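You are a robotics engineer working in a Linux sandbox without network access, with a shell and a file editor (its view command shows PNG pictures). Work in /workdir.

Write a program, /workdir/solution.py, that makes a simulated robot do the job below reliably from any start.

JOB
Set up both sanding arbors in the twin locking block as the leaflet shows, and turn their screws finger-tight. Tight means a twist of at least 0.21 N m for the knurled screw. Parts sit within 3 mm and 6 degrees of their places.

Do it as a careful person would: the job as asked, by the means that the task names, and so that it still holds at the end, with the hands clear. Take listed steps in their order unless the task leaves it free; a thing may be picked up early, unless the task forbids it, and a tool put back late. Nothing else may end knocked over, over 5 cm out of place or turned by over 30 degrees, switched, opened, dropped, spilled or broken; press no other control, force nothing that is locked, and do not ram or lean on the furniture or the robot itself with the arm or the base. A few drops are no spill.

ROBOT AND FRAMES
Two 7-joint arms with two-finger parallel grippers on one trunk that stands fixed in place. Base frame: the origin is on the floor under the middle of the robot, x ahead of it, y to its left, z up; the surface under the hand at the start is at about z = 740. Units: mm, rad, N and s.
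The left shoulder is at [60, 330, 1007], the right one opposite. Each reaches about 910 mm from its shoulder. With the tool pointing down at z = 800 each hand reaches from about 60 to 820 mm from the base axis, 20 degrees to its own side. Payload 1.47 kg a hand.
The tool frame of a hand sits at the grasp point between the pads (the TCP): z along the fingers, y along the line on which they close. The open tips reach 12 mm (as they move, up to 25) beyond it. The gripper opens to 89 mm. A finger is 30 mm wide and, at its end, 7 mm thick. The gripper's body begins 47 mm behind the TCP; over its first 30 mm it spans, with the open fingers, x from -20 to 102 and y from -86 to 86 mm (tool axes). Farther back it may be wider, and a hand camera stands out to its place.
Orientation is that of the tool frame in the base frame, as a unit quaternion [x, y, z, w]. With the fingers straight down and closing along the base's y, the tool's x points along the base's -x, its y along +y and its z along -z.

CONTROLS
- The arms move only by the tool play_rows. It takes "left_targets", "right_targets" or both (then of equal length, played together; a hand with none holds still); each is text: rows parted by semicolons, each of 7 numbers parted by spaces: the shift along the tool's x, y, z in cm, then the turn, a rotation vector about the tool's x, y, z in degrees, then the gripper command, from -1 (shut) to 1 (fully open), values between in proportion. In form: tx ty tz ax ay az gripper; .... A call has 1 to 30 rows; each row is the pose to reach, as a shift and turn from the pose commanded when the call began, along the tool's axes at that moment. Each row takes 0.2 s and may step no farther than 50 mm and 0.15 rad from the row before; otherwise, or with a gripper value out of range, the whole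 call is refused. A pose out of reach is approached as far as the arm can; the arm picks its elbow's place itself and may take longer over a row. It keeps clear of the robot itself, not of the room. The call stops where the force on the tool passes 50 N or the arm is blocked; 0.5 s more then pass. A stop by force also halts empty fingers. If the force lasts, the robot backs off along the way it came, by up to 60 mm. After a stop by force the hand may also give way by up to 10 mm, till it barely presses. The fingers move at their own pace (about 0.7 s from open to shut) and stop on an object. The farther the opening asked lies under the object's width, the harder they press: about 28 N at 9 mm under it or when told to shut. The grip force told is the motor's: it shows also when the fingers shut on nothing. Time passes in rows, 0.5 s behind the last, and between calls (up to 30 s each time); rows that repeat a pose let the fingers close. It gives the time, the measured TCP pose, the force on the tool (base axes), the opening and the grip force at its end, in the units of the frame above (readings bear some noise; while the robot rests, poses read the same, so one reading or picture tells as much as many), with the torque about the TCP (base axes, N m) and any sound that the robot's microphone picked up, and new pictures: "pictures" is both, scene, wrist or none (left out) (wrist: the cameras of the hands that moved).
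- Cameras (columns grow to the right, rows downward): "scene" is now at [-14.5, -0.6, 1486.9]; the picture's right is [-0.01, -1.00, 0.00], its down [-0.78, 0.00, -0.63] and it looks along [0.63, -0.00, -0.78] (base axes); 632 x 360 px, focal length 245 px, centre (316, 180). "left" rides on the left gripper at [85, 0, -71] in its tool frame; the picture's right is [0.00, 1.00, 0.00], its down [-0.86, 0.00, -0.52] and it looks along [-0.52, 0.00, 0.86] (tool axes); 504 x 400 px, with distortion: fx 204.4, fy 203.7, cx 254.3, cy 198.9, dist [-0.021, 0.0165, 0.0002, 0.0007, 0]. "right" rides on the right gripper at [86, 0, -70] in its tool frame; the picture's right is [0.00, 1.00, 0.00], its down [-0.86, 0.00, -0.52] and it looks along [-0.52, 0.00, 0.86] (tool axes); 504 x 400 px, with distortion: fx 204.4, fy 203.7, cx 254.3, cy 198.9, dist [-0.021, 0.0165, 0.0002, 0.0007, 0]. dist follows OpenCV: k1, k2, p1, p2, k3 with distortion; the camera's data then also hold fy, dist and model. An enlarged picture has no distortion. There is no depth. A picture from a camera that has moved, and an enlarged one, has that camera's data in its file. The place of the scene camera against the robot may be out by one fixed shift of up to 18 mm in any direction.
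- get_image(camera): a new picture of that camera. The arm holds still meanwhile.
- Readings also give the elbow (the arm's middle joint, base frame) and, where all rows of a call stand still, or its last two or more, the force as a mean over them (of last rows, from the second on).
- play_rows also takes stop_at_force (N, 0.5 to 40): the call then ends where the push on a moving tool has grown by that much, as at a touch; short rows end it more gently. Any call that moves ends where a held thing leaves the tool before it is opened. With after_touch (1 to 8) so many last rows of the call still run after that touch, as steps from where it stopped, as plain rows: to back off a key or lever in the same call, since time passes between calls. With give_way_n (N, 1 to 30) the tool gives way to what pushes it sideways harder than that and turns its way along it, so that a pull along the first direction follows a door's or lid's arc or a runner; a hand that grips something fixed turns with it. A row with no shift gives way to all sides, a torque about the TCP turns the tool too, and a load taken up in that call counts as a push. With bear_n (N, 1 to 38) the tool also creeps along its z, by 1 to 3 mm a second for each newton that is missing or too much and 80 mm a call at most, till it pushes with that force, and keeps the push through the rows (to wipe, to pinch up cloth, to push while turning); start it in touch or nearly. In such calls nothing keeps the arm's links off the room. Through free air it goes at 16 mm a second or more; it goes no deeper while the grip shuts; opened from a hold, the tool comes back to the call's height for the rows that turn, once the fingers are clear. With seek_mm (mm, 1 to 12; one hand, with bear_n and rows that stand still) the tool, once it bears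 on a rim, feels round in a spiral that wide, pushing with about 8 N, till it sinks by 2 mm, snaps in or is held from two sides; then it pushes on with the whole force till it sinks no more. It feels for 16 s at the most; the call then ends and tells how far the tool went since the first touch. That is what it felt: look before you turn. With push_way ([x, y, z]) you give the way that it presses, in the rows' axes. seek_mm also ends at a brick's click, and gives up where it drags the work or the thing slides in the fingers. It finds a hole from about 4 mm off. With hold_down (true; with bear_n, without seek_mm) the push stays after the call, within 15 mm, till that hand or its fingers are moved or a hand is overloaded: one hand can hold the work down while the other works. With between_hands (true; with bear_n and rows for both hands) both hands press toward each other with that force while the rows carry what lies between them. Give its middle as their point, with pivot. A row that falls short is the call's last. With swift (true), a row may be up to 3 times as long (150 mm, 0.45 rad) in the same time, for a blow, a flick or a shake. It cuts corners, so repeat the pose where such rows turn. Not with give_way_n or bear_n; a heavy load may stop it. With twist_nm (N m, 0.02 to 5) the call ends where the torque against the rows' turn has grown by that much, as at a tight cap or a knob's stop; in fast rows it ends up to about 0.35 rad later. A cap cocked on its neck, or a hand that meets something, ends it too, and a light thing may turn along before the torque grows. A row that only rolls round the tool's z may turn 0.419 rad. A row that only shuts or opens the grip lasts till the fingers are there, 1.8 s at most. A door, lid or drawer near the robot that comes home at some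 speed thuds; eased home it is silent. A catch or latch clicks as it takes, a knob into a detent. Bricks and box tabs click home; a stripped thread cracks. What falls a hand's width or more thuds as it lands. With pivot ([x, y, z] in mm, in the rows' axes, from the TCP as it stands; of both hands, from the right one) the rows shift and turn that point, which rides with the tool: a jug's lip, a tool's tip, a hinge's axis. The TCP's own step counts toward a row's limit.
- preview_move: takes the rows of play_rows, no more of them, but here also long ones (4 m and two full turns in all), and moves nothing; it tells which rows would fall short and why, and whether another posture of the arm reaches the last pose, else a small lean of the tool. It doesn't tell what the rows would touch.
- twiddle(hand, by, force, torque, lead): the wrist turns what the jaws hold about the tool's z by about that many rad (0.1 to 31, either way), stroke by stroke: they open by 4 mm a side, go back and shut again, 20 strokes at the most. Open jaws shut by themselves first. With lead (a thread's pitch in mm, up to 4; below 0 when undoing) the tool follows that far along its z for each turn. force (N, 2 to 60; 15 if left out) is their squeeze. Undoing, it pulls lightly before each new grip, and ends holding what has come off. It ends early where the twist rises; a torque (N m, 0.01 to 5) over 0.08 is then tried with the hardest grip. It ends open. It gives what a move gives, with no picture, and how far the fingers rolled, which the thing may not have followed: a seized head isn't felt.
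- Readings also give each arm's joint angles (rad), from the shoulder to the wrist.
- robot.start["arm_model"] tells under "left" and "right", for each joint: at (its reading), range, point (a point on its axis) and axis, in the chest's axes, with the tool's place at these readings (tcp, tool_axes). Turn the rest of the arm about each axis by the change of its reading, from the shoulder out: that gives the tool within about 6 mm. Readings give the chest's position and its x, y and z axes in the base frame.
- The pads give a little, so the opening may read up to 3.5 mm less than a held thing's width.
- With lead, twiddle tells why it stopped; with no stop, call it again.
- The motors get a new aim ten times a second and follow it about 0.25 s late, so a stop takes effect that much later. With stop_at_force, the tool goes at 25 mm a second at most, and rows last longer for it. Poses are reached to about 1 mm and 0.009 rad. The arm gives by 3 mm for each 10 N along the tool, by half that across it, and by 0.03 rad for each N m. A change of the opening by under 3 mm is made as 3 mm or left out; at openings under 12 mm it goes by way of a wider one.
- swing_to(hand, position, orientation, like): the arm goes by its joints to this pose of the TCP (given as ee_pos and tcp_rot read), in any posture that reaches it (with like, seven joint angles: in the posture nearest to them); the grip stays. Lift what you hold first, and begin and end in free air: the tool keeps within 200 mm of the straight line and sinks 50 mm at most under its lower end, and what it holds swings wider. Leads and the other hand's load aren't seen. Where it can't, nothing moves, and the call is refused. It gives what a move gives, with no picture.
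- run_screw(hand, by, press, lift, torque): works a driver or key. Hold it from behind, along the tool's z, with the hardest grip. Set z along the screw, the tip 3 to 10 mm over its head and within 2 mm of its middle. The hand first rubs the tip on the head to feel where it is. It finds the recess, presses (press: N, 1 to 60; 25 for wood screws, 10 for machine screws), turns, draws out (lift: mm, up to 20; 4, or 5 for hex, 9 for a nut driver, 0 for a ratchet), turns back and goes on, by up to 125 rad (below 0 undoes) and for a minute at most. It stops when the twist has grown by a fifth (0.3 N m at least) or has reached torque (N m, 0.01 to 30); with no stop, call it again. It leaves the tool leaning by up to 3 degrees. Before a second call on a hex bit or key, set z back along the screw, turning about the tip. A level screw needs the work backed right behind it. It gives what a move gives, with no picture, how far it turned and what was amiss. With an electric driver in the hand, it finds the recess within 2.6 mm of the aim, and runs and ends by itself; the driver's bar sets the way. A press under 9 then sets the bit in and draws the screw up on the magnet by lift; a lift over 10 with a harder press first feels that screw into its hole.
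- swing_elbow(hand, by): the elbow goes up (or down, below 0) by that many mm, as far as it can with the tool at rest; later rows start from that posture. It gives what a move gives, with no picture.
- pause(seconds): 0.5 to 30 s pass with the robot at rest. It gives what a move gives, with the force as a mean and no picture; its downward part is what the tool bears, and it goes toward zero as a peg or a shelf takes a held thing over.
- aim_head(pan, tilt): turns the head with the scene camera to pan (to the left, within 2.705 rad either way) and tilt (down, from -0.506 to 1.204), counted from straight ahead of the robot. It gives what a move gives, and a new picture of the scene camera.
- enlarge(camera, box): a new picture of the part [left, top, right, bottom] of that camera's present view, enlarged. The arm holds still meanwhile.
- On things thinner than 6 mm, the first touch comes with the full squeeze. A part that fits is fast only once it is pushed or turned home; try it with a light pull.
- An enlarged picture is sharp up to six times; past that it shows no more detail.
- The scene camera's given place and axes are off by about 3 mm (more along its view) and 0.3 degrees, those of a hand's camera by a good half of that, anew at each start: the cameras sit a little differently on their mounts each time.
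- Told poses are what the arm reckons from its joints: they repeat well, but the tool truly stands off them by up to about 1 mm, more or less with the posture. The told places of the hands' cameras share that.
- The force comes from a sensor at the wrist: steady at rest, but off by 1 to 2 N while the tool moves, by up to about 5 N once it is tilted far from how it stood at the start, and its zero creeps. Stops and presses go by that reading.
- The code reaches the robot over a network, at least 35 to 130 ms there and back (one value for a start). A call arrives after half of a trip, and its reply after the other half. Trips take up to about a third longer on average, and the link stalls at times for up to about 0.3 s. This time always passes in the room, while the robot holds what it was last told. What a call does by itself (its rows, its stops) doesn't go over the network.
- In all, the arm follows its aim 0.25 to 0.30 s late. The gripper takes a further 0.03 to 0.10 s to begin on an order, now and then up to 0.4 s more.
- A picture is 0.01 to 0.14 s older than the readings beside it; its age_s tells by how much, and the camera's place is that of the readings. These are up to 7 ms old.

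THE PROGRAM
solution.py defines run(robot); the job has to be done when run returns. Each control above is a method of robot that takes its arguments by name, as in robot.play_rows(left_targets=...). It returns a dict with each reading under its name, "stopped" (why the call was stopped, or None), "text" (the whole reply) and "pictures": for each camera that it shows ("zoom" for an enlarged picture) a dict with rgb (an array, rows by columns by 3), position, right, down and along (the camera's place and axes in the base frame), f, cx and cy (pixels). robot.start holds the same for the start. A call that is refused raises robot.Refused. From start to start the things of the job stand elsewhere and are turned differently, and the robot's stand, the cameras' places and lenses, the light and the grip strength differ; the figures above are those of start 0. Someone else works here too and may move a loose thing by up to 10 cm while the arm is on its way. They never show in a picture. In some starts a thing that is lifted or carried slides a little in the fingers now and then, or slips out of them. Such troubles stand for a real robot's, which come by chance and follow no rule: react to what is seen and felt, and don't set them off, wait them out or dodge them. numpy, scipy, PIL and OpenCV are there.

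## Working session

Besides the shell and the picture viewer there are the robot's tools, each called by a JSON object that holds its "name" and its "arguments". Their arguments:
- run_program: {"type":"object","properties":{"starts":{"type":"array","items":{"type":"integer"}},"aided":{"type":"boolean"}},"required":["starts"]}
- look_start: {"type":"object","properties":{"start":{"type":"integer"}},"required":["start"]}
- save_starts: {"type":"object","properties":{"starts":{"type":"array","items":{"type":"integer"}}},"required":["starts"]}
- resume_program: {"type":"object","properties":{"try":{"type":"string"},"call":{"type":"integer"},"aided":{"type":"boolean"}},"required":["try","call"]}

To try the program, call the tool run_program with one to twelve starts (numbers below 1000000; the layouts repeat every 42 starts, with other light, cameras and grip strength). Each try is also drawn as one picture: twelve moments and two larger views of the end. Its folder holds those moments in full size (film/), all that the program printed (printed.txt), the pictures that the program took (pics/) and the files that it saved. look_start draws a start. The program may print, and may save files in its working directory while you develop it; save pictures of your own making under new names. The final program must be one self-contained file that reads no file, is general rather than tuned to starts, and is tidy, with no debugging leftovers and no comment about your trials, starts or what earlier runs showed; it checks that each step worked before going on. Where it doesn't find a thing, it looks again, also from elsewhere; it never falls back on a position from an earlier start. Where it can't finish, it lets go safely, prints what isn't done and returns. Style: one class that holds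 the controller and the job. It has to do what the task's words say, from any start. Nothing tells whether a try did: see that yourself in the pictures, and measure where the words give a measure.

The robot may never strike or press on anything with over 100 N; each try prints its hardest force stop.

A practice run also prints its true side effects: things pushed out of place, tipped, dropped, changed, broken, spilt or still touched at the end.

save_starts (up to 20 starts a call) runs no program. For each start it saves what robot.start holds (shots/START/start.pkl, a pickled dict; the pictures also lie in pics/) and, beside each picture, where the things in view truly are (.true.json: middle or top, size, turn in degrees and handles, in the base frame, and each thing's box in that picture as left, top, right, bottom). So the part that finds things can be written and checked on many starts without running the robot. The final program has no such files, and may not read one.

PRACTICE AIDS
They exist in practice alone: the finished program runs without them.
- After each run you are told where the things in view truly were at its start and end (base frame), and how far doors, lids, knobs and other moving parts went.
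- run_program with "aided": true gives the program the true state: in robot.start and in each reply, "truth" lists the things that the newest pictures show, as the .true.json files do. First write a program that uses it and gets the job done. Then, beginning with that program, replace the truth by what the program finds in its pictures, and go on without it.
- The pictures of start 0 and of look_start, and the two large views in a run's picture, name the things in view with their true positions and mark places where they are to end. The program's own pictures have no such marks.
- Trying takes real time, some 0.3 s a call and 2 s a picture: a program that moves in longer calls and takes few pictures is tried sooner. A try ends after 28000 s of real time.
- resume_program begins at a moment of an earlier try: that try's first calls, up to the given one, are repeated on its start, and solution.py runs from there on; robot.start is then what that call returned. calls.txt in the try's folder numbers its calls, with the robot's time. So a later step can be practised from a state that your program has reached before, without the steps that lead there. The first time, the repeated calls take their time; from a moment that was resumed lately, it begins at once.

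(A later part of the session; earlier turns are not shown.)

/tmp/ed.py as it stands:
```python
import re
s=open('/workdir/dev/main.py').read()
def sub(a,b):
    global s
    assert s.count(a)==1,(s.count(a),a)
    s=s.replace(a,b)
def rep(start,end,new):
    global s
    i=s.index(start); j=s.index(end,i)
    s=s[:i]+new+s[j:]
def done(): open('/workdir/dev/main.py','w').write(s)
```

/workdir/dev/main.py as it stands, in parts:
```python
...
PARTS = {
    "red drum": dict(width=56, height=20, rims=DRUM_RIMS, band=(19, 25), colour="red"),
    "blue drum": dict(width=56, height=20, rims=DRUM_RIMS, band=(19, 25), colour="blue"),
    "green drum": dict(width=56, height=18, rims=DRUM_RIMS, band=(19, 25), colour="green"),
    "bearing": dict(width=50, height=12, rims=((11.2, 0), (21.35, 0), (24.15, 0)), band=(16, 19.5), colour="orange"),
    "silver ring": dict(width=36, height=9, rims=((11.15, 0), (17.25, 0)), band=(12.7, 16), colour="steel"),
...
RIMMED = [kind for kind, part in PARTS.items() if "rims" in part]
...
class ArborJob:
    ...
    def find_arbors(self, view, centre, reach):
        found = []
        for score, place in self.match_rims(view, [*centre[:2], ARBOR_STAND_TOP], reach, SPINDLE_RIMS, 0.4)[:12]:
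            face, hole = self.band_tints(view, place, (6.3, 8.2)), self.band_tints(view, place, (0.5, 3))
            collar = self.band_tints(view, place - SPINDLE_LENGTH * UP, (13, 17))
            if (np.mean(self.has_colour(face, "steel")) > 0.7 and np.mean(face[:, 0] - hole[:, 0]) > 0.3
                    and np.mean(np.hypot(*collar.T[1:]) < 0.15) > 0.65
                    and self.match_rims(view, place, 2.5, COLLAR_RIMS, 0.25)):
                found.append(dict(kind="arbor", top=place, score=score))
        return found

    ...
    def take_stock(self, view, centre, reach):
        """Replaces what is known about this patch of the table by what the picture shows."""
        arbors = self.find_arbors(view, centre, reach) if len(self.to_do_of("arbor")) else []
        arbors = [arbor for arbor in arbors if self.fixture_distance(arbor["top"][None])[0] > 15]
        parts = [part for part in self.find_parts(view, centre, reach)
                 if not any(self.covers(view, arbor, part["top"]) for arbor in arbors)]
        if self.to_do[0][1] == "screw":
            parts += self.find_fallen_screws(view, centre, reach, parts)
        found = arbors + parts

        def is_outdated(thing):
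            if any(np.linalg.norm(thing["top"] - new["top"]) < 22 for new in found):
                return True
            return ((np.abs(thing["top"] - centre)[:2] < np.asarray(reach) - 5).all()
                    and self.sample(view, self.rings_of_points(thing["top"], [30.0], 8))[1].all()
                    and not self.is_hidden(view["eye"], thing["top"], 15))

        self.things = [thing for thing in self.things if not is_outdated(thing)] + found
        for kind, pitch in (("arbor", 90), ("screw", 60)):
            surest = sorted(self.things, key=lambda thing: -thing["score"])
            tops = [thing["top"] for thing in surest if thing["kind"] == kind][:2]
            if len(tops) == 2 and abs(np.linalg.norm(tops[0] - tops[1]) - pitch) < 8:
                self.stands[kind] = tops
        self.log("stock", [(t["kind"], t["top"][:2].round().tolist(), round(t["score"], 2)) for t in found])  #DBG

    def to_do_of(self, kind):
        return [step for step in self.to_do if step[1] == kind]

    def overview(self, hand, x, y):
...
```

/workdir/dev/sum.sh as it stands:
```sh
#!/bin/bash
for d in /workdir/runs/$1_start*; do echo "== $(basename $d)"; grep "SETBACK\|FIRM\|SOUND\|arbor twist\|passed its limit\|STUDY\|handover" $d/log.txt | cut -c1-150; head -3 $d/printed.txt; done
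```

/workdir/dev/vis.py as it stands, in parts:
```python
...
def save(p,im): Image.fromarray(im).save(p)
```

{"name": "run_program", "arguments": {"starts": [151,193,235,228,270,136,137,138,139,140,141,143]}}

```text
start 151: the program ran to its end; ended at 1438 s after 725 calls; force stops 0; side effects: none; picture: runs/037_start151/film.png
truly, at the start (base frame, mm): long arbor middle [662.0, 178.0, 835.0], turned -83.0 degrees; black distance ring middle [599.0, -185.0, 747.0], turned 103.0 degrees; guide bearing middle [653.0, 85.0, 746.0], turned 75.0 degrees; silver distance ring middle [602.0, -291.0, 744.0], turned 93.0 degrees; red sanding drum middle [538.0, -416.0, 750.0], turned 89.0 degrees; cup washer middle [584.0, 18.0, 745.0], turned 92.0 degrees; long arbor middle [752.0, 189.0, 835.0], turned -58.0 degrees; silver distance ring middle [547.0, -81.0, 744.0], turned 87.0 degrees; blue sanding drum middle [533.0, -258.0, 750.0], turned 98.0 degrees; silver distance ring middle [533.0, -157.0, 744.0], turned 96.0 degrees; green polishing drum middle [676.0, -366.0, 749.0], turned 78.0 degrees; cup washer middle [610.0, -62.0, 745.0], turned 101.0 degrees; knurled screw middle [757.0, -304.0, 764.0], turned 94.0 degrees; knurled screw middle [761.0, -364.0, 764.0], turned 94.0 degrees; arbor stand middle [707.0, 184.0, 780.0], turned -83.0 degrees; scrap tray middle [618.0, 373.0, 755.0], turned -90.0 degrees
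truly, at the end (base frame, mm): long arbor middle [698.0, -183.0, 843.0], turned -93.0 degrees; black distance ring middle [698.0, -51.0, 877.0], turned 104.0 degrees; guide bearing middle [698.0, -51.0, 891.0], turned 5.0 degrees; silver distance ring middle [698.0, -183.0, 874.0], turned 94.0 degrees; red sanding drum middle [698.0, -51.0, 916.0], turned -62.0 degrees; cup washer middle [698.0, -51.0, 930.0], turned 71.0 degrees; long arbor middle [698.0, -51.0, 843.0], turned -92.0 degrees; silver distance ring middle [698.0, -51.0, 901.0], turned -93.0 degrees; blue sanding drum middle [698.0, -183.0, 889.0], turned 90.0 degrees; silver distance ring middle [698.0, -184.0, 903.0], turned 74.0 degrees; green polishing drum middle [698.0, -184.0, 916.0], turned 61.0 degrees; cup washer middle [698.0, -184.0, 930.0], turned 65.0 degrees; knurled screw middle [698.0, -51.0, 934.0], turned -10.0 degrees; knurled screw middle [698.0, -183.0, 934.0], turned -114.0 degrees; left sprung finger middle [637.0, 520.0, 849.0], turned to -0.0 degrees (shut 0.0, open 16.0); right sprung finger middle [637.0, 570.0, 849.0], turned to -0.0 degrees (shut 0.0, open 16.0)
truly, parts that move: left sprung finger turns from 0 (shut) to 16 (open) degrees: -0 at the start, -0 to -0 on the way, -0 at the end; right sprung finger turns from 0 (shut) to 16 (open) degrees: -0 at the start, -0 to -0 on the way, -0 at the end; brown mailer left inner wall turns from 90 (shut) to 0 (open) degrees: 0 at the start, 0 to 0 on the way, 0 at the end

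start 193: the program ran to its end; ended at 1527 s after 756 calls; force stops 0; side effects: none; picture: runs/037_start193/film.png
truly, at the start (base frame, mm): long arbor middle [662.0, 178.0, 835.0], turned -83.0 degrees; black distance ring middle [599.0, -185.0, 747.0], turned 103.0 degrees; guide bearing middle [653.0, 85.0, 746.0], turned 75.0 degrees; silver distance ring middle [602.0, -291.0, 744.0], turned 93.0 degrees; red sanding drum middle [538.0, -416.0, 750.0], turned 89.0 degrees; cup washer middle [584.0, 18.0, 745.0], turned 92.0 degrees; long arbor middle [752.0, 189.0, 835.0], turned -58.0 degrees; silver distance ring middle [547.0, -81.0, 744.0], turned 87.0 degrees; blue sanding drum middle [533.0, -258.0, 750.0], turned 98.0 degrees; silver distance ring middle [533.0, -157.0, 744.0], turned 96.0 degrees; green polishing drum middle [676.0, -366.0, 749.0], turned 78.0 degrees; cup washer middle [610.0, -62.0, 745.0], turned 101.0 degrees; knurled screw middle [757.0, -304.0, 764.0], turned 94.0 degrees; knurled screw middle [761.0, -364.0, 764.0], turned 94.0 degrees
truly, at the end (base frame, mm): long arbor middle [698.0, -183.0, 843.0], turned -92.0 degrees; black distance ring middle [698.0, -50.0, 877.0], turned 106.0 degrees; guide bearing middle [698.0, -50.0, 891.0], turned 12.0 degrees; silver distance ring middle [698.0, -183.0, 874.0], turned 94.0 degrees; red sanding drum middle [698.0, -50.0, 916.0], turned -95.0 degrees; cup washer middle [698.0, -51.0, 930.0], turned 81.0 degrees; long arbor middle [698.0, -50.0, 843.0], turned -92.0 degrees; silver distance ring middle [698.0, -50.0, 901.0], turned -91.0 degrees; blue sanding drum middle [698.0, -183.0, 889.0], turned 89.0 degrees; silver distance ring middle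 [698.0, -183.0, 903.0], turned 78.0 degrees; green polishing drum middle [698.0, -183.0, 916.0], turned 73.0 degrees; cup washer middle [698.0, -183.0, 930.0], turned 61.0 degrees; knurled screw middle [698.0, -50.0, 934.0], turned 14.0 degrees; knurled screw middle [698.0, -183.0, 934.0], turned -114.0 degrees; left sprung finger middle [637.0, 520.0, 849.0], turned to -0.0 degrees (shut 0.0, open 16.0); right sprung finger middle [637.0, 570.0, 849.0], turned to -0.0 degrees (shut 0.0, open 16.0)
truly, parts that move: left sprung finger turns from 0 (shut) to 16 (open) degrees: -0 at the start, -0 to -0 on the way, -0 at the end; right sprung finger turns from 0 (shut) to 16 (open) degrees: -0 at the start, -0 to -0 on the way, -0 at the end; brown mailer left inner wall turns from 90 (shut) to 0 (open) degrees: 0 at the start, 0 to 0 on the way, 0 at the end

start 235: the program ran to its end; ended at 1397 s after 685 calls; force stops 0; side effects: none; picture: runs/037_start235/film.png
truly, at the start (base frame, mm): long arbor middle [662.0, 178.0, 835.0], turned -83.0 degrees; black distance ring middle [599.0, -185.0, 747.0], turned 103.0 degrees; guide bearing middle [653.0, 85.0, 746.0], turned 75.0 degrees; silver distance ring middle [602.0, -291.0, 744.0], turned 93.0 degrees; red sanding drum middle [538.0, -416.0, 750.0], turned 89.0 degrees; cup washer middle [584.0, 18.0, 745.0], turned 92.0 degrees; long arbor middle [752.0, 189.0, 835.0], turned -58.0 degrees; silver distance ring middle [547.0, -81.0, 744.0], turned 87.0 degrees; blue sanding drum middle [533.0, -258.0, 750.0], turned 98.0 degrees; silver distance ring middle [533.0, -157.0, 744.0], turned 96.0 degrees; green polishing drum middle [676.0, -366.0, 749.0], turned 78.0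 degrees; cup washer middle [610.0, -62.0, 745.0], turned 101.0 degrees; knurled screw middle [757.0, -304.0, 764.0], turned 94.0 degrees; knurled screw middle [761.0, -364.0, 764.0], turned 94.0 degrees
truly, at the end (base frame, mm): long arbor middle [698.0, -183.0, 843.0], turned -92.0 degrees; black distance ring middle [698.0, -51.0, 877.0], turned 111.0 degrees; guide bearing middle [699.0, -50.0, 891.0], turned 22.0 degrees; silver distance ring middle [698.0, -183.0, 874.0], turned 99.0 degrees; red sanding drum middle [698.0, -50.0, 916.0], turned -58.0 degrees; cup washer middle [698.0, -50.0, 930.0], turned 71.0 degrees; long arbor middle [698.0, -50.0, 843.0], turned -92.0 degrees; silver distance ring middle [698.0, -50.0, 901.0], turned -94.0 degrees; blue sanding drum middle [698.0, -183.0, 889.0], turned 94.0 degrees; silver distance ring middle [698.0, -183.0, 903.0], turned 79.0 degrees; green polishing drum middle [698.0, -183.0, 916.0], turned 36.0 degrees; cup washer middle [698.0, -183.0, 930.0], turned 72.0 degrees; knurled screw middle [698.0, -50.0, 934.0], turned 0.0 degrees; knurled screw middle [698.0, -183.0, 934.0], turned -102.0 degrees; left sprung finger middle [637.0, 520.0, 849.0], turned to -0.0 degrees (shut 0.0, open 16.0); right sprung finger middle [637.0, 570.0, 849.0], turned to -0.0 degrees (shut 0.0, open 16.0)
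truly, parts that move: left sprung finger turns from 0 (shut) to 16 (open) degrees: -0 at the start, -0 to -0 on the way, -0 at the end; right sprung finger turns from 0 (shut) to 16 (open) degrees: -0 at the start, -0 to -0 on the way, -0 at the end; brown mailer left inner wall turns from 90 (shut) to 0 (open) degrees: 0 at the start, 0 to 0 on the way, 0 at the end

start 228: the program ran to its end; ended at 1175 s after 563 calls; force stops 0; side effects: none; picture: runs/037_start228/film.png
truly, at the start (base frame, mm): long arbor middle [498.0, 213.0, 835.0], turned -81.0 degrees; black distance ring middle [569.0, -138.0, 747.0], turned 88.0 degrees; guide bearing middle [495.0, 86.0, 746.0], turned 112.0 degrees; silver distance ring middle [499.0, -167.0, 744.0], turned 103.0 degrees; red sanding drum middle [524.0, -389.0, 750.0], turned 90.0 degrees; cup washer middle [605.0, 106.0, 745.0], turned 89.0 degrees; long arbor middle [587.0, 228.0, 835.0], turned -56.0 degrees; silver distance ring middle [467.0, -10.0, 744.0], turned 117.0 degrees; blue sanding drum middle [482.0, -245.0, 750.0], turned 103.0 degrees; silver distance ring middle [558.0, 5.0, 744.0], turned 76.0 degrees; green polishing drum middle [588.0, -263.0, 749.0], turned 99.0 degrees; cup washer middle [553.0, -67.0, 745.0], turned 124.0 degrees; knurled screw middle [711.0, -278.0, 764.0], turned 94.0 degrees; knurled screw middle [715.0, -338.0, 764.0], turned 94.0 degrees; arbor stand middle [542.0, 221.0, 780.0], turned -81.0 degrees; scrap tray middle [568.0, 423.0, 755.0], turned -90.0 degrees
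truly, at the end (base frame, mm): long arbor middle [648.0, -132.0, 843.0], turned -93.0 degrees; black distance ring middle [649.0, 0.0, 877.0], turned 89.0 degrees; guide bearing middle [649.0, 0.0, 891.0], turned 117.0 degrees; silver distance ring middle [648.0, -133.0, 874.0], turned 108.0 degrees; red sanding drum middle [648.0, -1.0, 916.0], turned 102.0 degrees; cup washer middle [648.0, -133.0, 930.0], turned 49.0 degrees; long arbor middle [648.0, 0.0, 843.0], turned -92.0 degrees; silver distance ring middle [648.0, -133.0, 903.0], turned 84.0 degrees; blue sanding drum middle [648.0, -133.0, 889.0], turned 99.0 degrees; silver distance ring middle [648.0, -1.0, 901.0], turned 74.0 degrees; green polishing drum middle [648.0, -133.0, 916.0], turned 86.0 degrees; cup washer middle [648.0, -1.0, 930.0], turned 114.0 degrees; knurled screw middle [648.0, 0.0, 934.0], turned -8.0 degrees; knurled screw middle [648.0, -132.0, 934.0], turned 12.0 degrees; left sprung finger middle [587.0, 570.0, 849.0], turned to -0.0 degrees (shut 0.0, open 16.0); brown mailer left inner wall middle [398.0, -574.0, 741.0], turned to 0.0 degrees (shut 90.0, open 0.0)
truly, parts that move: left sprung finger turns from 0 (shut) to 16 (open) degrees: -0 at the start, -0 to -0 on the way, -0 at the end; right sprung finger turns from 0 (shut) to 16 (open) degrees: -0 at the start, -0 to -0 on the way, -0 at the end; brown mailer left inner wall turns from 90 (shut) to 0 (open) degrees: 0 at the start, 0 to 0 on the way, 0 at the end

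start 270: the program ran to its end; ended at 1143 s after 551 calls; force stops 0; side effects: none; picture: runs/037_start270/film.png
truly, at the start (base frame, mm): long arbor middle [498.0, 213.0, 835.0], turned -81.0 degrees; black distance ring middle [569.0, -138.0, 747.0], turned 88.0 degrees; guide bearing middle [495.0, 86.0, 746.0], turned 112.0 degrees; silver distance ring middle [499.0, -167.0, 744.0], turned 103.0 degrees; red sanding drum middle [524.0, -389.0, 750.0], turned 90.0 degrees; cup washer middle [605.0, 106.0, 745.0], turned 89.0 degrees; long arbor middle [587.0, 228.0, 835.0], turned -56.0 degrees; silver distance ring middle [467.0, -11.0, 744.0], turned 117.0 degrees; blue sanding drum middle [482.0, -245.0, 750.0], turned 103.0 degrees; silver distance ring middle [558.0, 4.0, 744.0], turned 76.0 degrees; green polishing drum middle [588.0, -263.0, 749.0], turned 99.0 degrees; cup washer middle [553.0, -67.0, 745.0], turned 124.0 degrees; knurled screw middle [711.0, -278.0, 764.0], turned 94.0 degrees; knurled screw middle [714.0, -338.0, 764.0], turned 94.0 degrees; arbor stand middle [542.0, 220.0, 780.0], turned -81.0 degrees
truly, at the end (base frame, mm): long arbor middle [648.0, -133.0, 843.0], turned -92.0 degrees; black distance ring middle [648.0, -1.0, 877.0], turned 88.0 degrees; guide bearing middle [648.0, -1.0, 891.0], turned 116.0 degrees; silver distance ring middle [648.0, -133.0, 874.0], turned 107.0 degrees; red sanding drum middle [648.0, -1.0, 916.0], turned 109.0 degrees; cup washer middle [648.0, -1.0, 930.0], turned -12.0 degrees; long arbor middle [648.0, -1.0, 843.0], turned -92.0 degrees; silver distance ring middle [648.0, -133.0, 903.0], turned 82.0 degrees; blue sanding drum middle [648.0,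 -133.0, 889.0], turned 98.0 degrees; silver distance ring middle [648.0, -1.0, 901.0], turned 73.0 degrees; green polishing drum middle [647.0, -133.0, 916.0], turned 84.0 degrees; cup washer middle [647.0, -133.0, 930.0], turned 100.0 degrees; knurled screw middle [648.0, -1.0, 934.0], turned 0.0 degrees; knurled screw middle [648.0, -133.0, 934.0], turned 11.0 degrees; left sprung finger middle [587.0, 570.0, 849.0], turned to -0.0 degrees (shut 0.0, open 16.0); brown mailer left inner wall middle [398.0, -574.0, 741.0], turned to 0.0 degrees (shut 90.0, open 0.0)
truly, parts that move: left sprung finger turns from 0 (shut) to 16 (open) degrees: -0 at the start, -0 to -0 on the way, -0 at the end; right sprung finger turns from 0 (shut) to 16 (open) degrees: -0 at the start, -0 to -0 on the way, -0 at the end; brown mailer left inner wall turns from 90 (shut) to 0 (open) degrees: 0 at the start, 0 to 0 on the way, 0 at the end

start 136: the program ran to its end; ended at 1184 s after 584 calls; force stops 0; side effects: none; picture: runs/037_start136/film.png
truly, at the start (base frame, mm): long arbor middle [565.0, 288.0, 835.0], turned -85.0 degrees; black distance ring middle [493.0, -75.0, 747.0], turned 73.0 degrees; guide bearing middle [443.0, 107.0, 746.0], turned 66.0 degrees; silver distance ring middle [499.0, -134.0, 744.0], turned 94.0 degrees; red sanding drum middle [443.0, -295.0, 750.0], turned 79.0 degrees; cup washer middle [547.0, 165.0, 745.0], turned 103.0 degrees; long arbor middle [655.0, 297.0, 835.0], turned -60.0 degrees; silver distance ring middle [435.0, 13.0, 744.0], turned 86.0 degrees; blue sanding drum middle [420.0, -192.0, 750.0], turned 99.0 degrees; silver distance ring middle [412.0, -101.0, 744.0], turned 79.0 degrees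; green polishing drum middle [527.0, -222.0, 749.0], turned 78.0 degrees; cup washer middle [508.0, 29.0, 745.0], turned 122.0 degrees; knurled screw middle [636.0, -253.0, 764.0], turned 74.0 degrees; knurled screw middle [619.0, -311.0, 764.0], turned 74.0 degrees; arbor stand middle [610.0, 293.0, 780.0], turned -85.0 degrees; screw stand middle [628.0, -282.0, 753.0], turned -106.0 degrees
truly, at the end (base frame, mm): long arbor middle [598.0, -82.0, 843.0], turned -92.0 degrees; black distance ring middle [598.0, 49.0, 877.0], turned 78.0 degrees; guide bearing middle [598.0, 49.0, 891.0], turned 71.0 degrees; silver distance ring middle [598.0, -83.0, 874.0], turned 87.0 degrees; red sanding drum middle [598.0, 49.0, 916.0], turned 87.0 degrees; cup washer middle [598.0, 49.0, 930.0], turned 26.0 degrees; long arbor middle [598.0, 49.0, 843.0], turned -92.0 degrees; silver distance ring middle [598.0, 49.0, 901.0], turned 84.0 degrees; blue sanding drum middle [597.0, -83.0, 889.0], turned 90.0 degrees; silver distance ring middle [597.0, -83.0, 903.0], turned 55.0 degrees; green polishing drum middle [597.0, -83.0, 916.0], turned 71.0 degrees; cup washer middle [597.0, -82.0, 930.0], turned 101.0 degrees; knurled screw middle [598.0, 49.0, 934.0], turned -10.0 degrees; knurled screw middle [598.0, -82.0, 934.0], turned -50.0 degrees; brown mailer left inner wall middle [348.0, -524.0, 741.0], turned to 0.0 degrees (shut 90.0, open 0.0); left sprung finger middle [537.0, 620.0, 849.0], turned to -0.0 degrees (shut 0.0, open 16.0)
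truly, parts that move: left sprung finger turns from 0 (shut) to 16 (open) degrees: -0 at the start, -0 to -0 on the way, -0 at the end; brown mailer left inner wall turns from 90 (shut) to 0 (open) degrees: 0 at the start, 0 to 0 on the way, 0 at the end; brown mailer left wall top turns from 90 (shut) to 0 (open) degrees: 0 at the start, 0 to 0 on the way, 0 at the end; brown mailer left lid wing turns from 90 (shut) to 0 (open) degrees: 0 at the start, 0 to 0 on the way, 0 at the end

start 137: the program ran to its end; ended at 1252 s after 598 calls; force stops 0; side effects: none; picture: runs/037_start137/film.png
truly, at the start (base frame, mm): long arbor middle [487.0, 287.0, 835.0], turned -128.0 degrees; black distance ring middle [502.0, -42.0, 747.0], turned 95.0 degrees; guide bearing middle [449.0, 120.0, 746.0], turned 86.0 degrees; silver distance ring middle [500.0, -148.0, 744.0], turned 75.0 degrees; red sanding drum middle [428.0, -317.0, 750.0], turned 75.0 degrees; cup washer middle [510.0, 84.0, 745.0], turned 99.0 degrees; long arbor middle [558.0, 232.0, 835.0], turned -103.0 degrees; silver distance ring middle [432.0, 43.0, 744.0], turned 75.0 degrees; blue sanding drum middle [412.0, -170.0, 750.0], turned 91.0 degrees; silver distance ring middle [418.0, -51.0, 744.0], turned 90.0 degrees; green polishing drum middle [544.0, -302.0, 749.0], turned 112.0 degrees; cup washer middle [509.0, 18.0, 745.0], turned 76.0 degrees; knurled screw middle [640.0, -198.0, 764.0], turned 125.0 degrees; knurled screw middle [674.0, -247.0, 764.0], turned 125.0 degrees; arbor stand middle [523.0, 259.0, 780.0], turned -128.0 degrees; screw stand middle [657.0, -223.0, 753.0], turned -55.0 degrees
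truly, at the end (base frame, mm): long arbor middle [598.0, -83.0, 843.0], turned -92.0 degrees; black distance ring middle [598.0, 48.0, 877.0], turned 113.0 degrees; guide bearing middle [598.0, 48.0, 891.0], turned 93.0 degrees; silver distance ring middle [598.0, -83.0, 874.0], turned 70.0 degrees; red sanding drum middle [598.0, 49.0, 916.0], turned 86.0 degrees; cup washer middle [597.0, 48.0, 930.0], turned 85.0 degrees; long arbor middle [598.0, 49.0, 843.0], turned -92.0 degrees; silver distance ring middle [598.0, 48.0, 901.0], turned 73.0 degrees; blue sanding drum middle [598.0, -83.0, 889.0], turned 81.0 degrees; silver distance ring middle [598.0, -83.0, 903.0], turned 62.0 degrees; green polishing drum middle [598.0, -83.0, 916.0], turned 118.0 degrees; cup washer middle [598.0, -82.0, 930.0], turned 39.0 degrees; knurled screw middle [598.0, 49.0, 934.0], turned 44.0 degrees; knurled screw middle [598.0, -83.0, 934.0], turned -84.0 degrees; brown mailer left inner wall middle [348.0, -524.0, 741.0], turned to 0.0 degrees (shut 90.0, open 0.0); left sprung finger middle [537.0, 620.0, 849.0], turned to -0.0 degrees (shut 0.0, open 16.0)
truly, parts that move: left sprung finger turns from 0 (shut) to 16 (open) degrees: -0 at the start, -0 to -0 on the way, -0 at the end; brown mailer left inner wall turns from 90 (shut) to 0 (open) degrees: 0 at the start, 0 to 0 on the way, 0 at the end; brown mailer left wall top turns from 90 (shut) to 0 (open) degrees: 0 at the start, 0 to 0 on the way, 0 at the end

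start 138: the program ran to its end; ended at 1209 s after 586 calls; force stops 0; side effects: none; picture: runs/037_start138/film.png
truly, at the start (base frame, mm): long arbor middle [501.0, 264.0, 835.0], turned -77.0 degrees; black distance ring middle [497.0, -42.0, 747.0], turned 106.0 degrees; guide bearing middle [476.0, 166.0, 746.0], turned 111.0 degrees; silver distance ring middle [437.0, -102.0, 744.0], turned 78.0 degrees; red sanding drum middle [416.0, -296.0, 750.0], turned 97.0 degrees; cup washer middle [512.0, 91.0, 745.0], turned 70.0 degrees; long arbor middle [588.0, 284.0, 835.0], turned -52.0 degrees; silver distance ring middle [416.0, 63.0, 744.0], turned 78.0 degrees; blue sanding drum middle [428.0, -172.0, 750.0], turned 80.0 degrees; silver distance ring middle [439.0, -28.0, 744.0], turned 89.0 degrees; green polishing drum middle [560.0, -229.0, 749.0], turned 116.0 degrees; cup washer middle [514.0, 20.0, 745.0], turned 87.0 degrees; knurled screw middle [671.0, -286.0, 764.0], turned 127.0 degrees; knurled screw middle [707.0, -334.0, 764.0], turned 127.0 degrees; arbor stand middle [545.0, 274.0, 780.0], turned -77.0 degrees; scrap tray middle [518.0, 473.0, 755.0], turned -90.0 degrees
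truly, at the end (base frame, mm): long arbor middle [598.0, -83.0, 843.0], turned -92.0 degrees; black distance ring middle [598.0, 49.0, 877.0], turned 130.0 degrees; guide bearing middle [598.0, 48.0, 891.0], turned 50.0 degrees; silver distance ring middle [598.0, -83.0, 874.0], turned 138.0 degrees; red sanding drum middle [598.0, 49.0, 916.0], turned 104.0 degrees; cup washer middle [598.0, 49.0, 930.0], turned 56.0 degrees; long arbor middle [598.0, 49.0, 843.0], turned -92.0 degrees; silver distance ring middle [598.0, 49.0, 901.0], turned 75.0 degrees; blue sanding drum middle [598.0, -83.0, 889.0], turned 71.0 degrees; silver distance ring middle [598.0, -83.0, 903.0], turned 61.0 degrees; green polishing drum middle [598.0, -83.0, 916.0], turned 112.0 degrees; cup washer middle [598.0, -83.0, 930.0], turned 61.0 degrees; knurled screw middle [598.0, 49.0, 934.0], turned 93.0 degrees; knurled screw middle [598.0, -83.0, 934.0], turned 5.0 degrees; brown mailer left inner wall middle [348.0, -524.0, 741.0], turned to 0.0 degrees (shut 90.0, open 0.0); left sprung finger middle [537.0, 620.0, 849.0], turned to -0.0 degrees (shut 0.0, open 16.0)
truly, parts that move: left sprung finger turns from 0 (shut) to 16 (open) degrees: -0 at the start, -0 to -0 on the way, -0 at the end; brown mailer left inner wall turns from 90 (shut) to 0 (open) degrees: 0 at the start, 0 to 0 on the way, 0 at the end; brown mailer left wall top turns from 90 (shut) to 0 (open) degrees: 0 at the start, 0 to 0 on the way, 0 at the end; brown mailer left lid wing turns from 90 (shut) to 0 (open) degrees: 0 at the start, 0 to 0 on the way, 0 at the end

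start 139: the program ran to its end; ended at 1343 s after 659 calls; force stops 0; side effects: none; picture: runs/037_start139/film.png
truly, at the start (base frame, mm): long arbor middle [513.0, 280.0, 835.0], turned -69.0 degrees; black distance ring middle [514.0, -40.0, 747.0], turned 101.0 degrees; guide bearing middle [442.0, 106.0, 746.0], turned 66.0 degrees; silver distance ring middle [507.0, -112.0, 744.0], turned 71.0 degrees; red sanding drum middle [449.0, -290.0, 750.0], turned 75.0 degrees; cup washer middle [608.0, 152.0, 745.0], turned 101.0 degrees; long arbor middle [597.0, 312.0, 835.0], turned -44.0 degrees; silver distance ring middle [425.0, 33.0, 744.0], turned 99.0 degrees; blue sanding drum middle [422.0, -181.0, 750.0], turned 84.0 degrees; silver distance ring middle [442.0, -87.0, 744.0], turned 85.0 degrees; green polishing drum middle [612.0, -211.0, 749.0], turned 95.0 degrees; cup washer middle [490.0, 39.0, 745.0], turned 84.0 degrees; knurled screw middle [610.0, -284.0, 764.0], turned 92.0 degrees; knurled screw middle [613.0, -343.0, 764.0], turned 92.0 degrees; arbor stand middle [555.0, 296.0, 780.0], turned -69.0 degrees; scrap tray middle [518.0, 473.0, 755.0], turned -90.0 degrees
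truly, at the end (base frame, mm): long arbor middle [598.0, -84.0, 843.0], turned -92.0 degrees; black distance ring middle [598.0, 48.0, 877.0], turned 150.0 degrees; guide bearing middle [598.0, 48.0, 891.0], turned 76.0 degrees; silver distance ring middle [598.0, -84.0, 874.0], turned 51.0 degrees; red sanding drum middle [598.0, 49.0, 916.0], turned 83.0 degrees; cup washer middle [598.0, 48.0, 930.0], turned -169.0 degrees; long arbor middle [598.0, 48.0, 843.0], turned -92.0 degrees; silver distance ring middle [598.0, 48.0, 901.0], turned 102.0 degrees; blue sanding drum middle [598.0, -83.0, 889.0], turned 70.0 degrees; silver distance ring middle [598.0, -83.0, 903.0], turned 59.0 degrees; green polishing drum middle [598.0, -83.0, 916.0], turned 12.0 degrees; cup washer middle [598.0, -83.0, 930.0], turned 41.0 degrees; knurled screw middle [598.0, 48.0, 934.0], turned 36.0 degrees; knurled screw middle [598.0, -84.0, 934.0], turned -34.0 degrees; brown mailer left inner wall middle [348.0, -524.0, 741.0], turned to 0.0 degrees (shut 90.0, open 0.0); left sprung finger middle [537.0, 620.0, 849.0], turned to -0.0 degrees (shut 0.0, open 16.0)
truly, parts that move: left sprung finger turns from 0 (shut) to 16 (open) degrees: -0 at the start, -0 to -0 on the way, -0 at the end; brown mailer left inner wall turns from 90 (shut) to 0 (open) degrees: 0 at the start, 0 to 0 on the way, 0 at the end; brown mailer left wall top turns from 90 (shut) to 0 (open) degrees: 0 at the start, 0 to 0 on the way, 0 at the end; brown mailer left lid wing turns from 90 (shut) to 0 (open) degrees: 0 at the start, 0 to 0 on the way, 0 at the end

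start 140: the program ran to its end; ended at 1298 s after 596 calls; force stops 0; side effects: none; picture: runs/037_start140/film.png
truly, at the start (base frame, mm): long arbor middle [506.0, 253.0, 835.0], turned -88.0 degrees; black distance ring middle [506.0, -63.0, 747.0], turned 115.0 degrees; guide bearing middle [452.0, 159.0, 746.0], turned 94.0 degrees; silver distance ring middle [471.0, -147.0, 744.0], turned 79.0 degrees; red sanding drum middle [428.0, -325.0, 750.0], turned 120.0 degrees; cup washer middle [580.0, 172.0, 745.0], turned 70.0 degrees; long arbor middle [595.0, 256.0, 835.0], turned -63.0 degrees; silver distance ring middle [439.0, 57.0, 744.0], turned 89.0 degrees; blue sanding drum middle [439.0, -233.0, 750.0], turned 67.0 degrees; silver distance ring middle [439.0, -11.0, 744.0], turned 120.0 degrees; green polishing drum middle [550.0, -212.0, 749.0], turned 99.0 degrees; cup washer middle [515.0, 18.0, 745.0], turned 101.0 degrees; knurled screw middle [683.0, -272.0, 764.0], turned 66.0 degrees; knurled screw middle [659.0, -327.0, 764.0], turned 66.0 degrees; arbor stand middle [551.0, 255.0, 780.0], turned -88.0 degrees; screw stand middle [671.0, -299.0, 753.0], turned -114.0 degrees
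truly, at the end (base frame, mm): long arbor middle [598.0, -82.0, 843.0], turned -92.0 degrees; black distance ring middle [598.0, 49.0, 877.0], turned 134.0 degrees; guide bearing middle [598.0, 49.0, 891.0], turned 48.0 degrees; silver distance ring middle [598.0, -82.0, 874.0], turned 69.0 degrees; red sanding drum middle [598.0, 48.0, 916.0], turned 136.0 degrees; cup washer middle [598.0, -83.0, 930.0], turned -75.0 degrees; long arbor middle [598.0, 49.0, 843.0], turned -92.0 degrees; silver distance ring middle [598.0, 48.0, 901.0], turned 89.0 degrees; blue sanding drum middle [598.0, -82.0, 889.0], turned 66.0 degrees; silver distance ring middle [598.0, -82.0, 903.0], turned 85.0 degrees; green polishing drum middle [598.0, -82.0, 916.0], turned 81.0 degrees; cup washer middle [598.0, 49.0, 930.0], turned 83.0 degrees; knurled screw middle [598.0, -82.0, 934.0], turned -147.0 degrees; knurled screw middle [598.0, 49.0, 934.0], turned -6.0 degrees; brown mailer left inner wall middle [348.0, -524.0, 741.0], turned to 0.0 degrees (shut 90.0, open 0.0); left sprung finger middle [537.0, 620.0, 849.0], turned to -0.0 degrees (shut 0.0, open 16.0)
truly, parts that move: left sprung finger turns from 0 (shut) to 16 (open) degrees: -0 at the start, -0 to -0 on the way, -0 at the end; brown mailer left inner wall turns from 90 (shut) to 0 (open) degrees: 0 at the start, 0 to 0 on the way, 0 at the end; brown mailer left wall top turns from 90 (shut) to 0 (open) degrees: 0 at the start, 0 to 0 on the way, 0 at the end; brown mailer left lid wing turns from 90 (shut) to 0 (open) degrees: 0 at the start, 0 to 0 on the way, 0 at the end

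start 141: the program ran to its end; ended at 1277 s after 735 calls; force stops 0; side effects: none; picture: runs/037_start141/film.png
truly, at the start (base frame, mm): long arbor middle [540.0, 241.0, 835.0], turned -95.0 degrees; black distance ring middle [517.0, -38.0, 747.0], turned 91.0 degrees; guide bearing middle [409.0, 142.0, 746.0], turned 91.0 degrees; silver distance ring middle [504.0, -111.0, 744.0], turned 86.0 degrees; red sanding drum middle [432.0, -305.0, 750.0], turned 81.0 degrees; cup washer middle [545.0, 145.0, 745.0], turned 93.0 degrees; long arbor middle [630.0, 233.0, 835.0], turned -70.0 degrees; silver distance ring middle [482.0, 99.0, 744.0], turned 122.0 degrees; blue sanding drum middle [425.0, -185.0, 750.0], turned 72.0 degrees; silver distance ring middle [417.0, -19.0, 744.0], turned 109.0 degrees; green polishing drum middle [532.0, -301.0, 749.0], turned 58.0 degrees; cup washer middle [507.0, 32.0, 745.0], turned 104.0 degrees; knurled screw middle [631.0, -249.0, 764.0], turned 121.0 degrees; knurled screw middle [662.0, -300.0, 764.0], turned 121.0 degrees; arbor stand middle [585.0, 237.0, 780.0], turned -95.0 degrees; scrap tray middle [518.0, 473.0, 755.0], turned -90.0 degrees
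truly, at the end (base frame, mm): long arbor middle [598.0, -83.0, 843.0], turned -86.0 degrees; black distance ring middle [598.0, 49.0, 877.0], turned 101.0 degrees; guide bearing middle [598.0, 49.0, 891.0], turned 90.0 degrees; silver distance ring middle [598.0, -83.0, 874.0], turned 76.0 degrees; red sanding drum middle [598.0, 48.0, 916.0], turned 96.0 degrees; cup washer middle [598.0, -83.0, 931.0], turned 157.0 degrees; long arbor middle [598.0, 49.0, 843.0], turned -92.0 degrees; silver distance ring middle [598.0, 48.0, 901.0], turned 117.0 degrees; blue sanding drum middle [598.0, -83.0, 889.0], turned 74.0 degrees; silver distance ring middle [598.0, -83.0, 903.0], turned 91.0 degrees; green polishing drum middle [598.0, -83.0, 917.0], turned 78.0 degrees; cup washer middle [598.0, 48.0, 930.0], turned 64.0 degrees; knurled screw middle [598.0, 49.0, 934.0], turned 39.0 degrees; knurled screw middle [688.0, -267.0, 758.0], turned 108.0 degrees; brown mailer left inner wall middle [348.0, -524.0, 741.0], turned to 0.0 degrees (shut 90.0, open 0.0); left sprung finger middle [537.0, 620.0, 849.0], turned to -0.0 degrees (shut 0.0, open 16.0)
truly, parts that move: left sprung finger turns from 0 (shut) to 16 (open) degrees: -0 at the start, -0 to -0 on the way, -0 at the end; brown mailer left inner wall turns from 90 (shut) to 0 (open) degrees: 0 at the start, 0 to 0 on the way, 0 at the end; brown mailer left wall top turns from 90 (shut) to 0 (open) degrees: 0 at the start, 0 to 0 on the way, 0 at the end
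Stopped: the screw for arbor B: the screw is no longer there. Not done: screw on B

start 143: the program ran to its end; ended at 1195 s after 589 calls; force stops 0; side effects: none; picture: runs/037_start143/film.png
truly, at the start (base frame, mm): long arbor middle [542.0, 257.0, 835.0], turned -89.0 degrees; black distance ring middle [503.0, -52.0, 747.0], turned 80.0 degrees; guide bearing middle [441.0, 191.0, 746.0], turned 74.0 degrees; silver distance ring middle [504.0, -190.0, 744.0], turned 86.0 degrees; red sanding drum middle [422.0, -285.0, 750.0], turned 95.0 degrees; cup washer middle [516.0, 112.0, 745.0], turned 59.0 degrees; long arbor middle [632.0, 258.0, 835.0], turned -64.0 degrees; silver distance ring middle [418.0, 38.0, 744.0], turned 91.0 degrees; blue sanding drum middle [435.0, -124.0, 750.0], turned 106.0 degrees; silver distance ring middle [514.0, -118.0, 744.0], turned 101.0 degrees; green polishing drum middle [534.0, -297.0, 749.0], turned 101.0 degrees; cup washer middle [504.0, 5.0, 745.0], turned 85.0 degrees; knurled screw middle [635.0, -265.0, 764.0], turned 126.0 degrees; knurled screw middle [671.0, -313.0, 764.0], turned 126.0 degrees; arbor stand middle [587.0, 257.0, 780.0], turned -89.0 degrees
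truly, at the end (base frame, mm): long arbor middle [598.0, -83.0, 843.0], turned -92.0 degrees; black distance ring middle [599.0, 49.0, 877.0], turned 100.0 degrees; guide bearing middle [599.0, 49.0, 891.0], turned 53.0 degrees; silver distance ring middle [598.0, -83.0, 874.0], turned 86.0 degrees; red sanding drum middle [598.0, 49.0, 916.0], turned 105.0 degrees; cup washer middle [599.0, 49.0, 930.0], turned 40.0 degrees; long arbor middle [599.0, 49.0, 843.0], turned -92.0 degrees; silver distance ring middle [599.0, 49.0, 901.0], turned 95.0 degrees; blue sanding drum middle [598.0, -83.0, 889.0], turned 90.0 degrees; silver distance ring middle [598.0, -83.0, 903.0], turned 86.0 degrees; green polishing drum middle [598.0, -83.0, 916.0], turned 101.0 degrees; cup washer middle [598.0, -83.0, 930.0], turned 48.0 degrees; knurled screw middle [599.0, 49.0, 934.0], turned 35.0 degrees; knurled screw middle [598.0, -83.0, 934.0], turned 4.0 degrees; brown mailer left inner wall middle [348.0, -524.0, 741.0], turned to 0.0 degrees (shut 90.0, open 0.0); left sprung finger middle [537.0, 620.0, 849.0], turned to -0.0 degrees (shut 0.0, open 16.0)
truly, parts that move: left sprung finger turns from 0 (shut) to 16 (open) degrees: -0 at the start, -0 to -0 on the way, -0 at the end; brown mailer left inner wall turns from 90 (shut) to 0 (open) degrees: 0 at the start, 0 to 0 on the way, 0 at the end; brown mailer left wall top turns from 90 (shut) to 0 (open) degrees: 0 at the start, 0 to 0 on the way, 0 at the end
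```

```bash
cd /workdir; dev/sum.sh 037 | grep -v "FIRM\|STUDY" | uniq -f1 -c | cut -c1-120; echo; awk '/=== STEP B screw/{p=1} p' runs/037_start141/log.txt | grep -v "  \. [lr] \|newkey" | cut -c1-260 | head -70
```

```text
      1 == 037_start136
      1 == 037_start137
      1 [539] SETBACK Missing('the green drum is no longer there')
      1 == 037_start138
      1 [312] SETBACK Setback('the silver ring is no longer there')
      1 == 037_start139
      2 [244] SETBACK Astray('the black ring is not on the spindle')
      1 == 037_start140
      1 [316] SETBACK Setback('the silver ring is no longer there')
      1 == 037_start141
      1 [143] SETBACK Setback('the arbor hangs too low in the fingers to pass over the block')
      1 [1013] SETBACK Astray('the screw is not in the arbor')
     11 [1041] SETBACK Setback('the screw is no longer there')
      1 Stopped: the screw for arbor B: the screw is no longer there. Not done: screw on B
      1 == 037_start143
      1 [261] SETBACK Missing('the bearing is no longer there')
      1 == 037_start151
      1 [498] SETBACK Missing('the hand met something on the way down')
      1 == 037_start193
      1 [475] SETBACK Astray('the silver ring is not on the spindle')
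      1 [850] SETBACK Astray('the screw is not in the arbor')
      1 == 037_start228
      1 == 037_start235
      1 == 037_start270

[969] === STEP B screw
[978]   . pic 88 right
[978] locate [597.56 -81.95 935.5 ] -> (array([597.95, -83.72, 935.5 ]), array([-0., -0.,  1.]), 0.5) [0.91]
[978] spindle right B [597.95 -83.72 935.5 ]
[983]   . pic 89 right
[983] screws []
[983] stock [('screw', [662.0, -301.0], 0.68)]
[983] plan screw right (11.857142857142858, -7.24588055414087, 0.0, 42)
[991]   . pic 90 right
[991] locate [ 662.41 -300.93  783.  ] -> (array([ 661.5 , -301.15,  783.  ]), array([-0.,  0.,  1.]), 0.44703781185671687) [0.58]
[996] grasp 28 27.7 28.4
[997]   . pic 91 right
[997] locate [ 661.01 -301.17  783.96] -> (array([ 661.29, -302.39,  783.45]), array([ 0., -0.,  1.]), 0.4471435956139531) [0.51, 0.47, 0.45]
[997] held screw expected [ 0.83  0.   10.  ] seen [ 0.41 -1.17 10.51] tilt 0.11 0.45
[1008]   . pic 92 right
[1013]   . pic 93 right
[1013] SETBACK Astray('the screw is not in the arbor')
[1021]   . pic 95 left
[1025]   . pic 96 right
[1025] screws [('lying screw', [474.0, 408.0, 758.0], -0.24), ('lying screw', [570.0, 415.0, 758.0], -0.0)]
[1025] stock []
[1025] screws []
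[1025] stock [('screw', [674.0, -263.0], 0.49)]
[1025] === STEP B screw
[1037]   . pic 97 right
[1037] locate [597.56 -81.95 935.5 ] -> (array([598.07, -83.92, 935.5 ]), array([-0., -0.,  1.]), 0.5) [0.89]
[1037] spindle right B [598.07 -83.92 935.5 ]
[1041]   . pic 98 right
[1041] screws []
[1041] stock [('black ring', [690.0, -267.0], 0.68)]
[1041] SETBACK Setback('the screw is no longer there')
[1041] === STEP B screw
[1045]   . pic 100 left
[1048]   . pic 101 right
[1048] screws [('lying screw', [472.0, 409.0, 758.0], -0.11), ('lying screw', [573.0, 415.0, 758.0], 0.02)]
[1048] stock []
[1048] screws []
[1048] stock [('screw', [673.0, -263.0], 0.5)]
[1060]   . pic 102 right
[1060] locate [597.56 -81.95 935.5 ] -> (array([598.14, -83.96, 935.5 ]), array([-0., -0.,  1.]), 0.5) [0.89]
[1060] spindle right B [598.14 -83.96 935.5 ]
[1064]   . pic 103 right
[1064] screws []
[1064] stock [('black ring', [690.0, -268.0], 0.68)]
[1064] SETBACK Setback('the screw is no longer there')
[1064] === STEP B screw
[1068]   . pic 105 left
[1071]   . pic 106 right
[1071] screws [('lying screw', [470.0, 409.0, 758.0], -0.03), ('lying screw', [545.0, 414.0, 758.0], 0.06), ('lying screw', [585.0, 414.0, 758.0], 0.05)]
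[1071] stock []
[1071] screws []
[1071] stock [('screw', [673.0, -263.0], 0.53)]
[1083]   . pic 107 right
[1083] locate [597.56 -81.95 935.5 ] -> (array([597.93, -83.68, 935.5 ]), array([-0., -0.,  1.]), 0.5012907020282) [0.91]
[1083] spindle right B [597.93 -83.68 935.5 ]
[1087]   . pic 108 right
[1087] screws []
[1087] stock [('black ring', [690.0, -267.0], 0.67)]
[1087] SETBACK Setback('the screw is no longer there')
[1087] === STEP B screw
[1091]   . pic 110 left
[1094]   . pic 111 right
[1094] screws [('lying screw', [472.0, 408.0, 758.0], -0.19), ('lying screw', [591.0, 410.0, 758.0], 0.0)]
[1094] stock []
[1094] screws []
[1094] stock [('screw', [673.0, -263.0], 0.5)]
[1106]   . pic 112 right
[1106] locate [597.56 -81.95 935.5 ] -> (array([598.09, -83.92, 935.5 ]), array([-0., -0.,  1.]), 0.5) [0.9]
[1106] spindle right B [598.09 -83.92 935.5 ]
[1110]   . pic 113 right
```

```bash
cd /workdir && ls runs/037_start141/pics/*zoom.png | sort -V > /tmp/l.txt; sed -n '96p;98p;99p' /tmp/l.txt; python3 - <<'EOF'
from PIL import Image
L=open('/tmp/l.txt').read().split()
a=Image.open(L[97]).convert('RGB'); b=Image.open(L[95]).convert('RGB'); c=Image.open(L[98]).convert('RGB')
W=Image.new('RGB',(1512,760))
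W.paste(a.resize((756,600)),(0,0)); W.paste(b.resize((756,600)),(756,0)); 
W.crop((0,0,1512,600)).save('/tmp/m.png')
EOF
```

```text
runs/037_start141/pics/602_zoom.png
runs/037_start141/pics/611_zoom.png
runs/037_start141/pics/613_zoom.png
```

View /tmp/m.png

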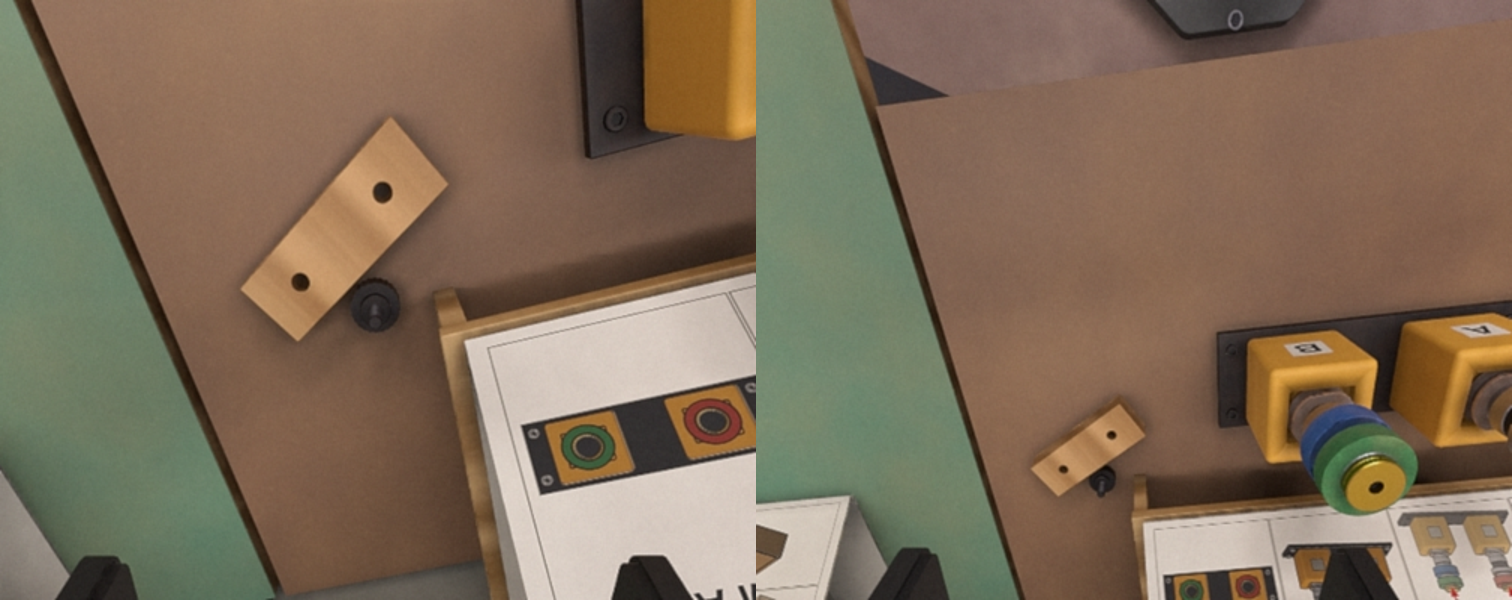

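```bash
cd /workdir && cat > /tmp/e4.py <<'EOF'
exec(open('/tmp/ed.py').read())
sub('''        found = []
        for kind in RIMMED:
            part = PARTS[kind]
''','''        found = []
        for kind in filter(self.is_loose, RIMMED):
            part = PARTS[kind]
''')
sub('''if len(self.to_do_of("arbor")) else []''','''if self.is_loose("arbor") else []''')
sub('''    def to_do_of(self, kind):
        return [step for step in self.to_do if step[1] == kind]
''','''    def is_loose(self, kind):
        """Whether a thing of this kind, however it lies, has yet to be fitted."""
        return any(kind.endswith(wanted) for _, wanted in self.to_do)
''')
done()
EOF
python3 /tmp/e4.py; grep -n "to_do_of" dev/*.py | head; grep -n "calib " runs/037_start141/log.txt | cut -c1-100; grep "locate.* 828\." runs/037_start141/log.txt | cut -c1-100; grep "stock" runs/037_start141/log.txt | sed -n 2p | grep -o "('screw[^)]*)"; sed -n '596,604p' runs/037_start141/calls.txt; grep -B3 -A3 "Astray" runs/037_start141/log.txt | cut -c1-140; awk '/=== STEP B screw/{p=1} p' runs/037_start141/log.txt | grep "left the tool" | cut -c1-140
```

```text
dev/main_v1.py:458:        arbors = self.find_arbors(view, centre, reach) if len(self.to_do_of("arbor")) else []
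dev/main_v1.py:478:    def to_do_of(self, kind):
dev/main_v10.py:702:        arbors = self.find_arbors(view, centre, reach) if len(self.to_do_of("arbor")) else []
dev/main_v10.py:725:    def to_do_of(self, kind):
dev/main_v2.py:544:        arbors = self.find_arbors(view, centre, reach) if len(self.to_do_of("arbor")) else []
dev/main_v2.py:564:    def to_do_of(self, kind):
dev/main_v3.py:571:        arbors = self.find_arbors(view, centre, reach) if len(self.to_do_of("arbor")) else []
dev/main_v3.py:591:    def to_do_of(self, kind):
dev/main_v4.py:651:        arbors = self.find_arbors(view, centre, reach) if len(self.to_do_of("arbor")) else []
dev/main_v4.py:673:    def to_do_of(self, kind):
83:[69] calib left [-0.02  1.83 -0.98] [ 0.12 -0.07 -0.03] [539.44 241.55 920.95] [-0.6  0.   0.5  0
219:[227] calib right [ 0.58 -0.   -4.38] [-0.1  -0.24  0.  ] [597.5  -83.62 928.88] [ 0.2 -0.4  1.2
[75] locate [597.65  47.76 828.  ] -> (array([597.26,  49.69, 828.  ]), array([-0.,  0.,  1.]), 0.87
[83] locate [597.71 -84.39 828.  ] -> (array([597.56, -81.95, 828.  ]), array([ 0., -0.,  1.]), 0.78
('screw', [628.0, -250.0], 0.72)
('screw', [659.0, -300.0], 0.71)
596 1088.2 s enlarge
597 1090.9 s play_rows
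598 1091.7 s play_rows
599 1091.8 s enlarge
600 1094.0 s play_rows
601 1094.8 s play_rows
602 1094.9 s enlarge
603 1102.1 s play_rows
604 1104.3 s play_rows
[1012]   . r [597.6, -81.7, 1003.0] yaw -85 F [-0.7, 0.2, 0.5] Tz 0.0 w 45.4 0.2 j [0.4, 0.4, 0.0, 1.4, -0.0, 1.3, -1.2]   
[1013]   . r [597.6, -81.7, 1003.0] yaw -85 F [-0.7, 0.3, 0.5] Tz 0.01 w 45.4 0.0 j [0.4, 0.4, 0.0, 1.4, -0.0, 1.3, -1.2]   
[1013]   . pic 93 right
[1013] SETBACK Astray('the screw is not in the arbor')
[1014]   . r [597.3, -81.7, 1010.0] yaw -85 F [-0.4, -0.1, 1.0] Tz 0.0 w 45.4 0.1 j [0.4, 0.4, 0.0, 1.4, -0.0, 1.4, -1.2]   
[1017]   . r [360.9, -400.7, 1079.2] yaw -33 F [-0.8, -0.1, 0.6] Tz 0.0 w 45.4 0.2 j [0.3, -0.6, -0.3, 2.2, -0.2, 1.5, -2.6]   
[1020]   . l [518.1, 183.0, 1099.7] yaw 2 F [0.1, -0.3, -0.4] Tz -0.01 w 88.9 0.0 j [-0.2, 0.0, 0.5, 1.6, -0.0, 1.5, -2.8]   
[999]   . r [661.8, -301.1, 894.5] yaw -7 F [-0.6, 0.1, 0.1] Tz 0.0 w 0.0 17.3 j [0.0, 0.5, 0.0, 1.6, -0.0, 1.1, -3.0]  stopped in row 7 (ri
[999]   . newkey stopped in row 7 (right hand) the held thing left the tool; the commanded pose is now the measured one
```

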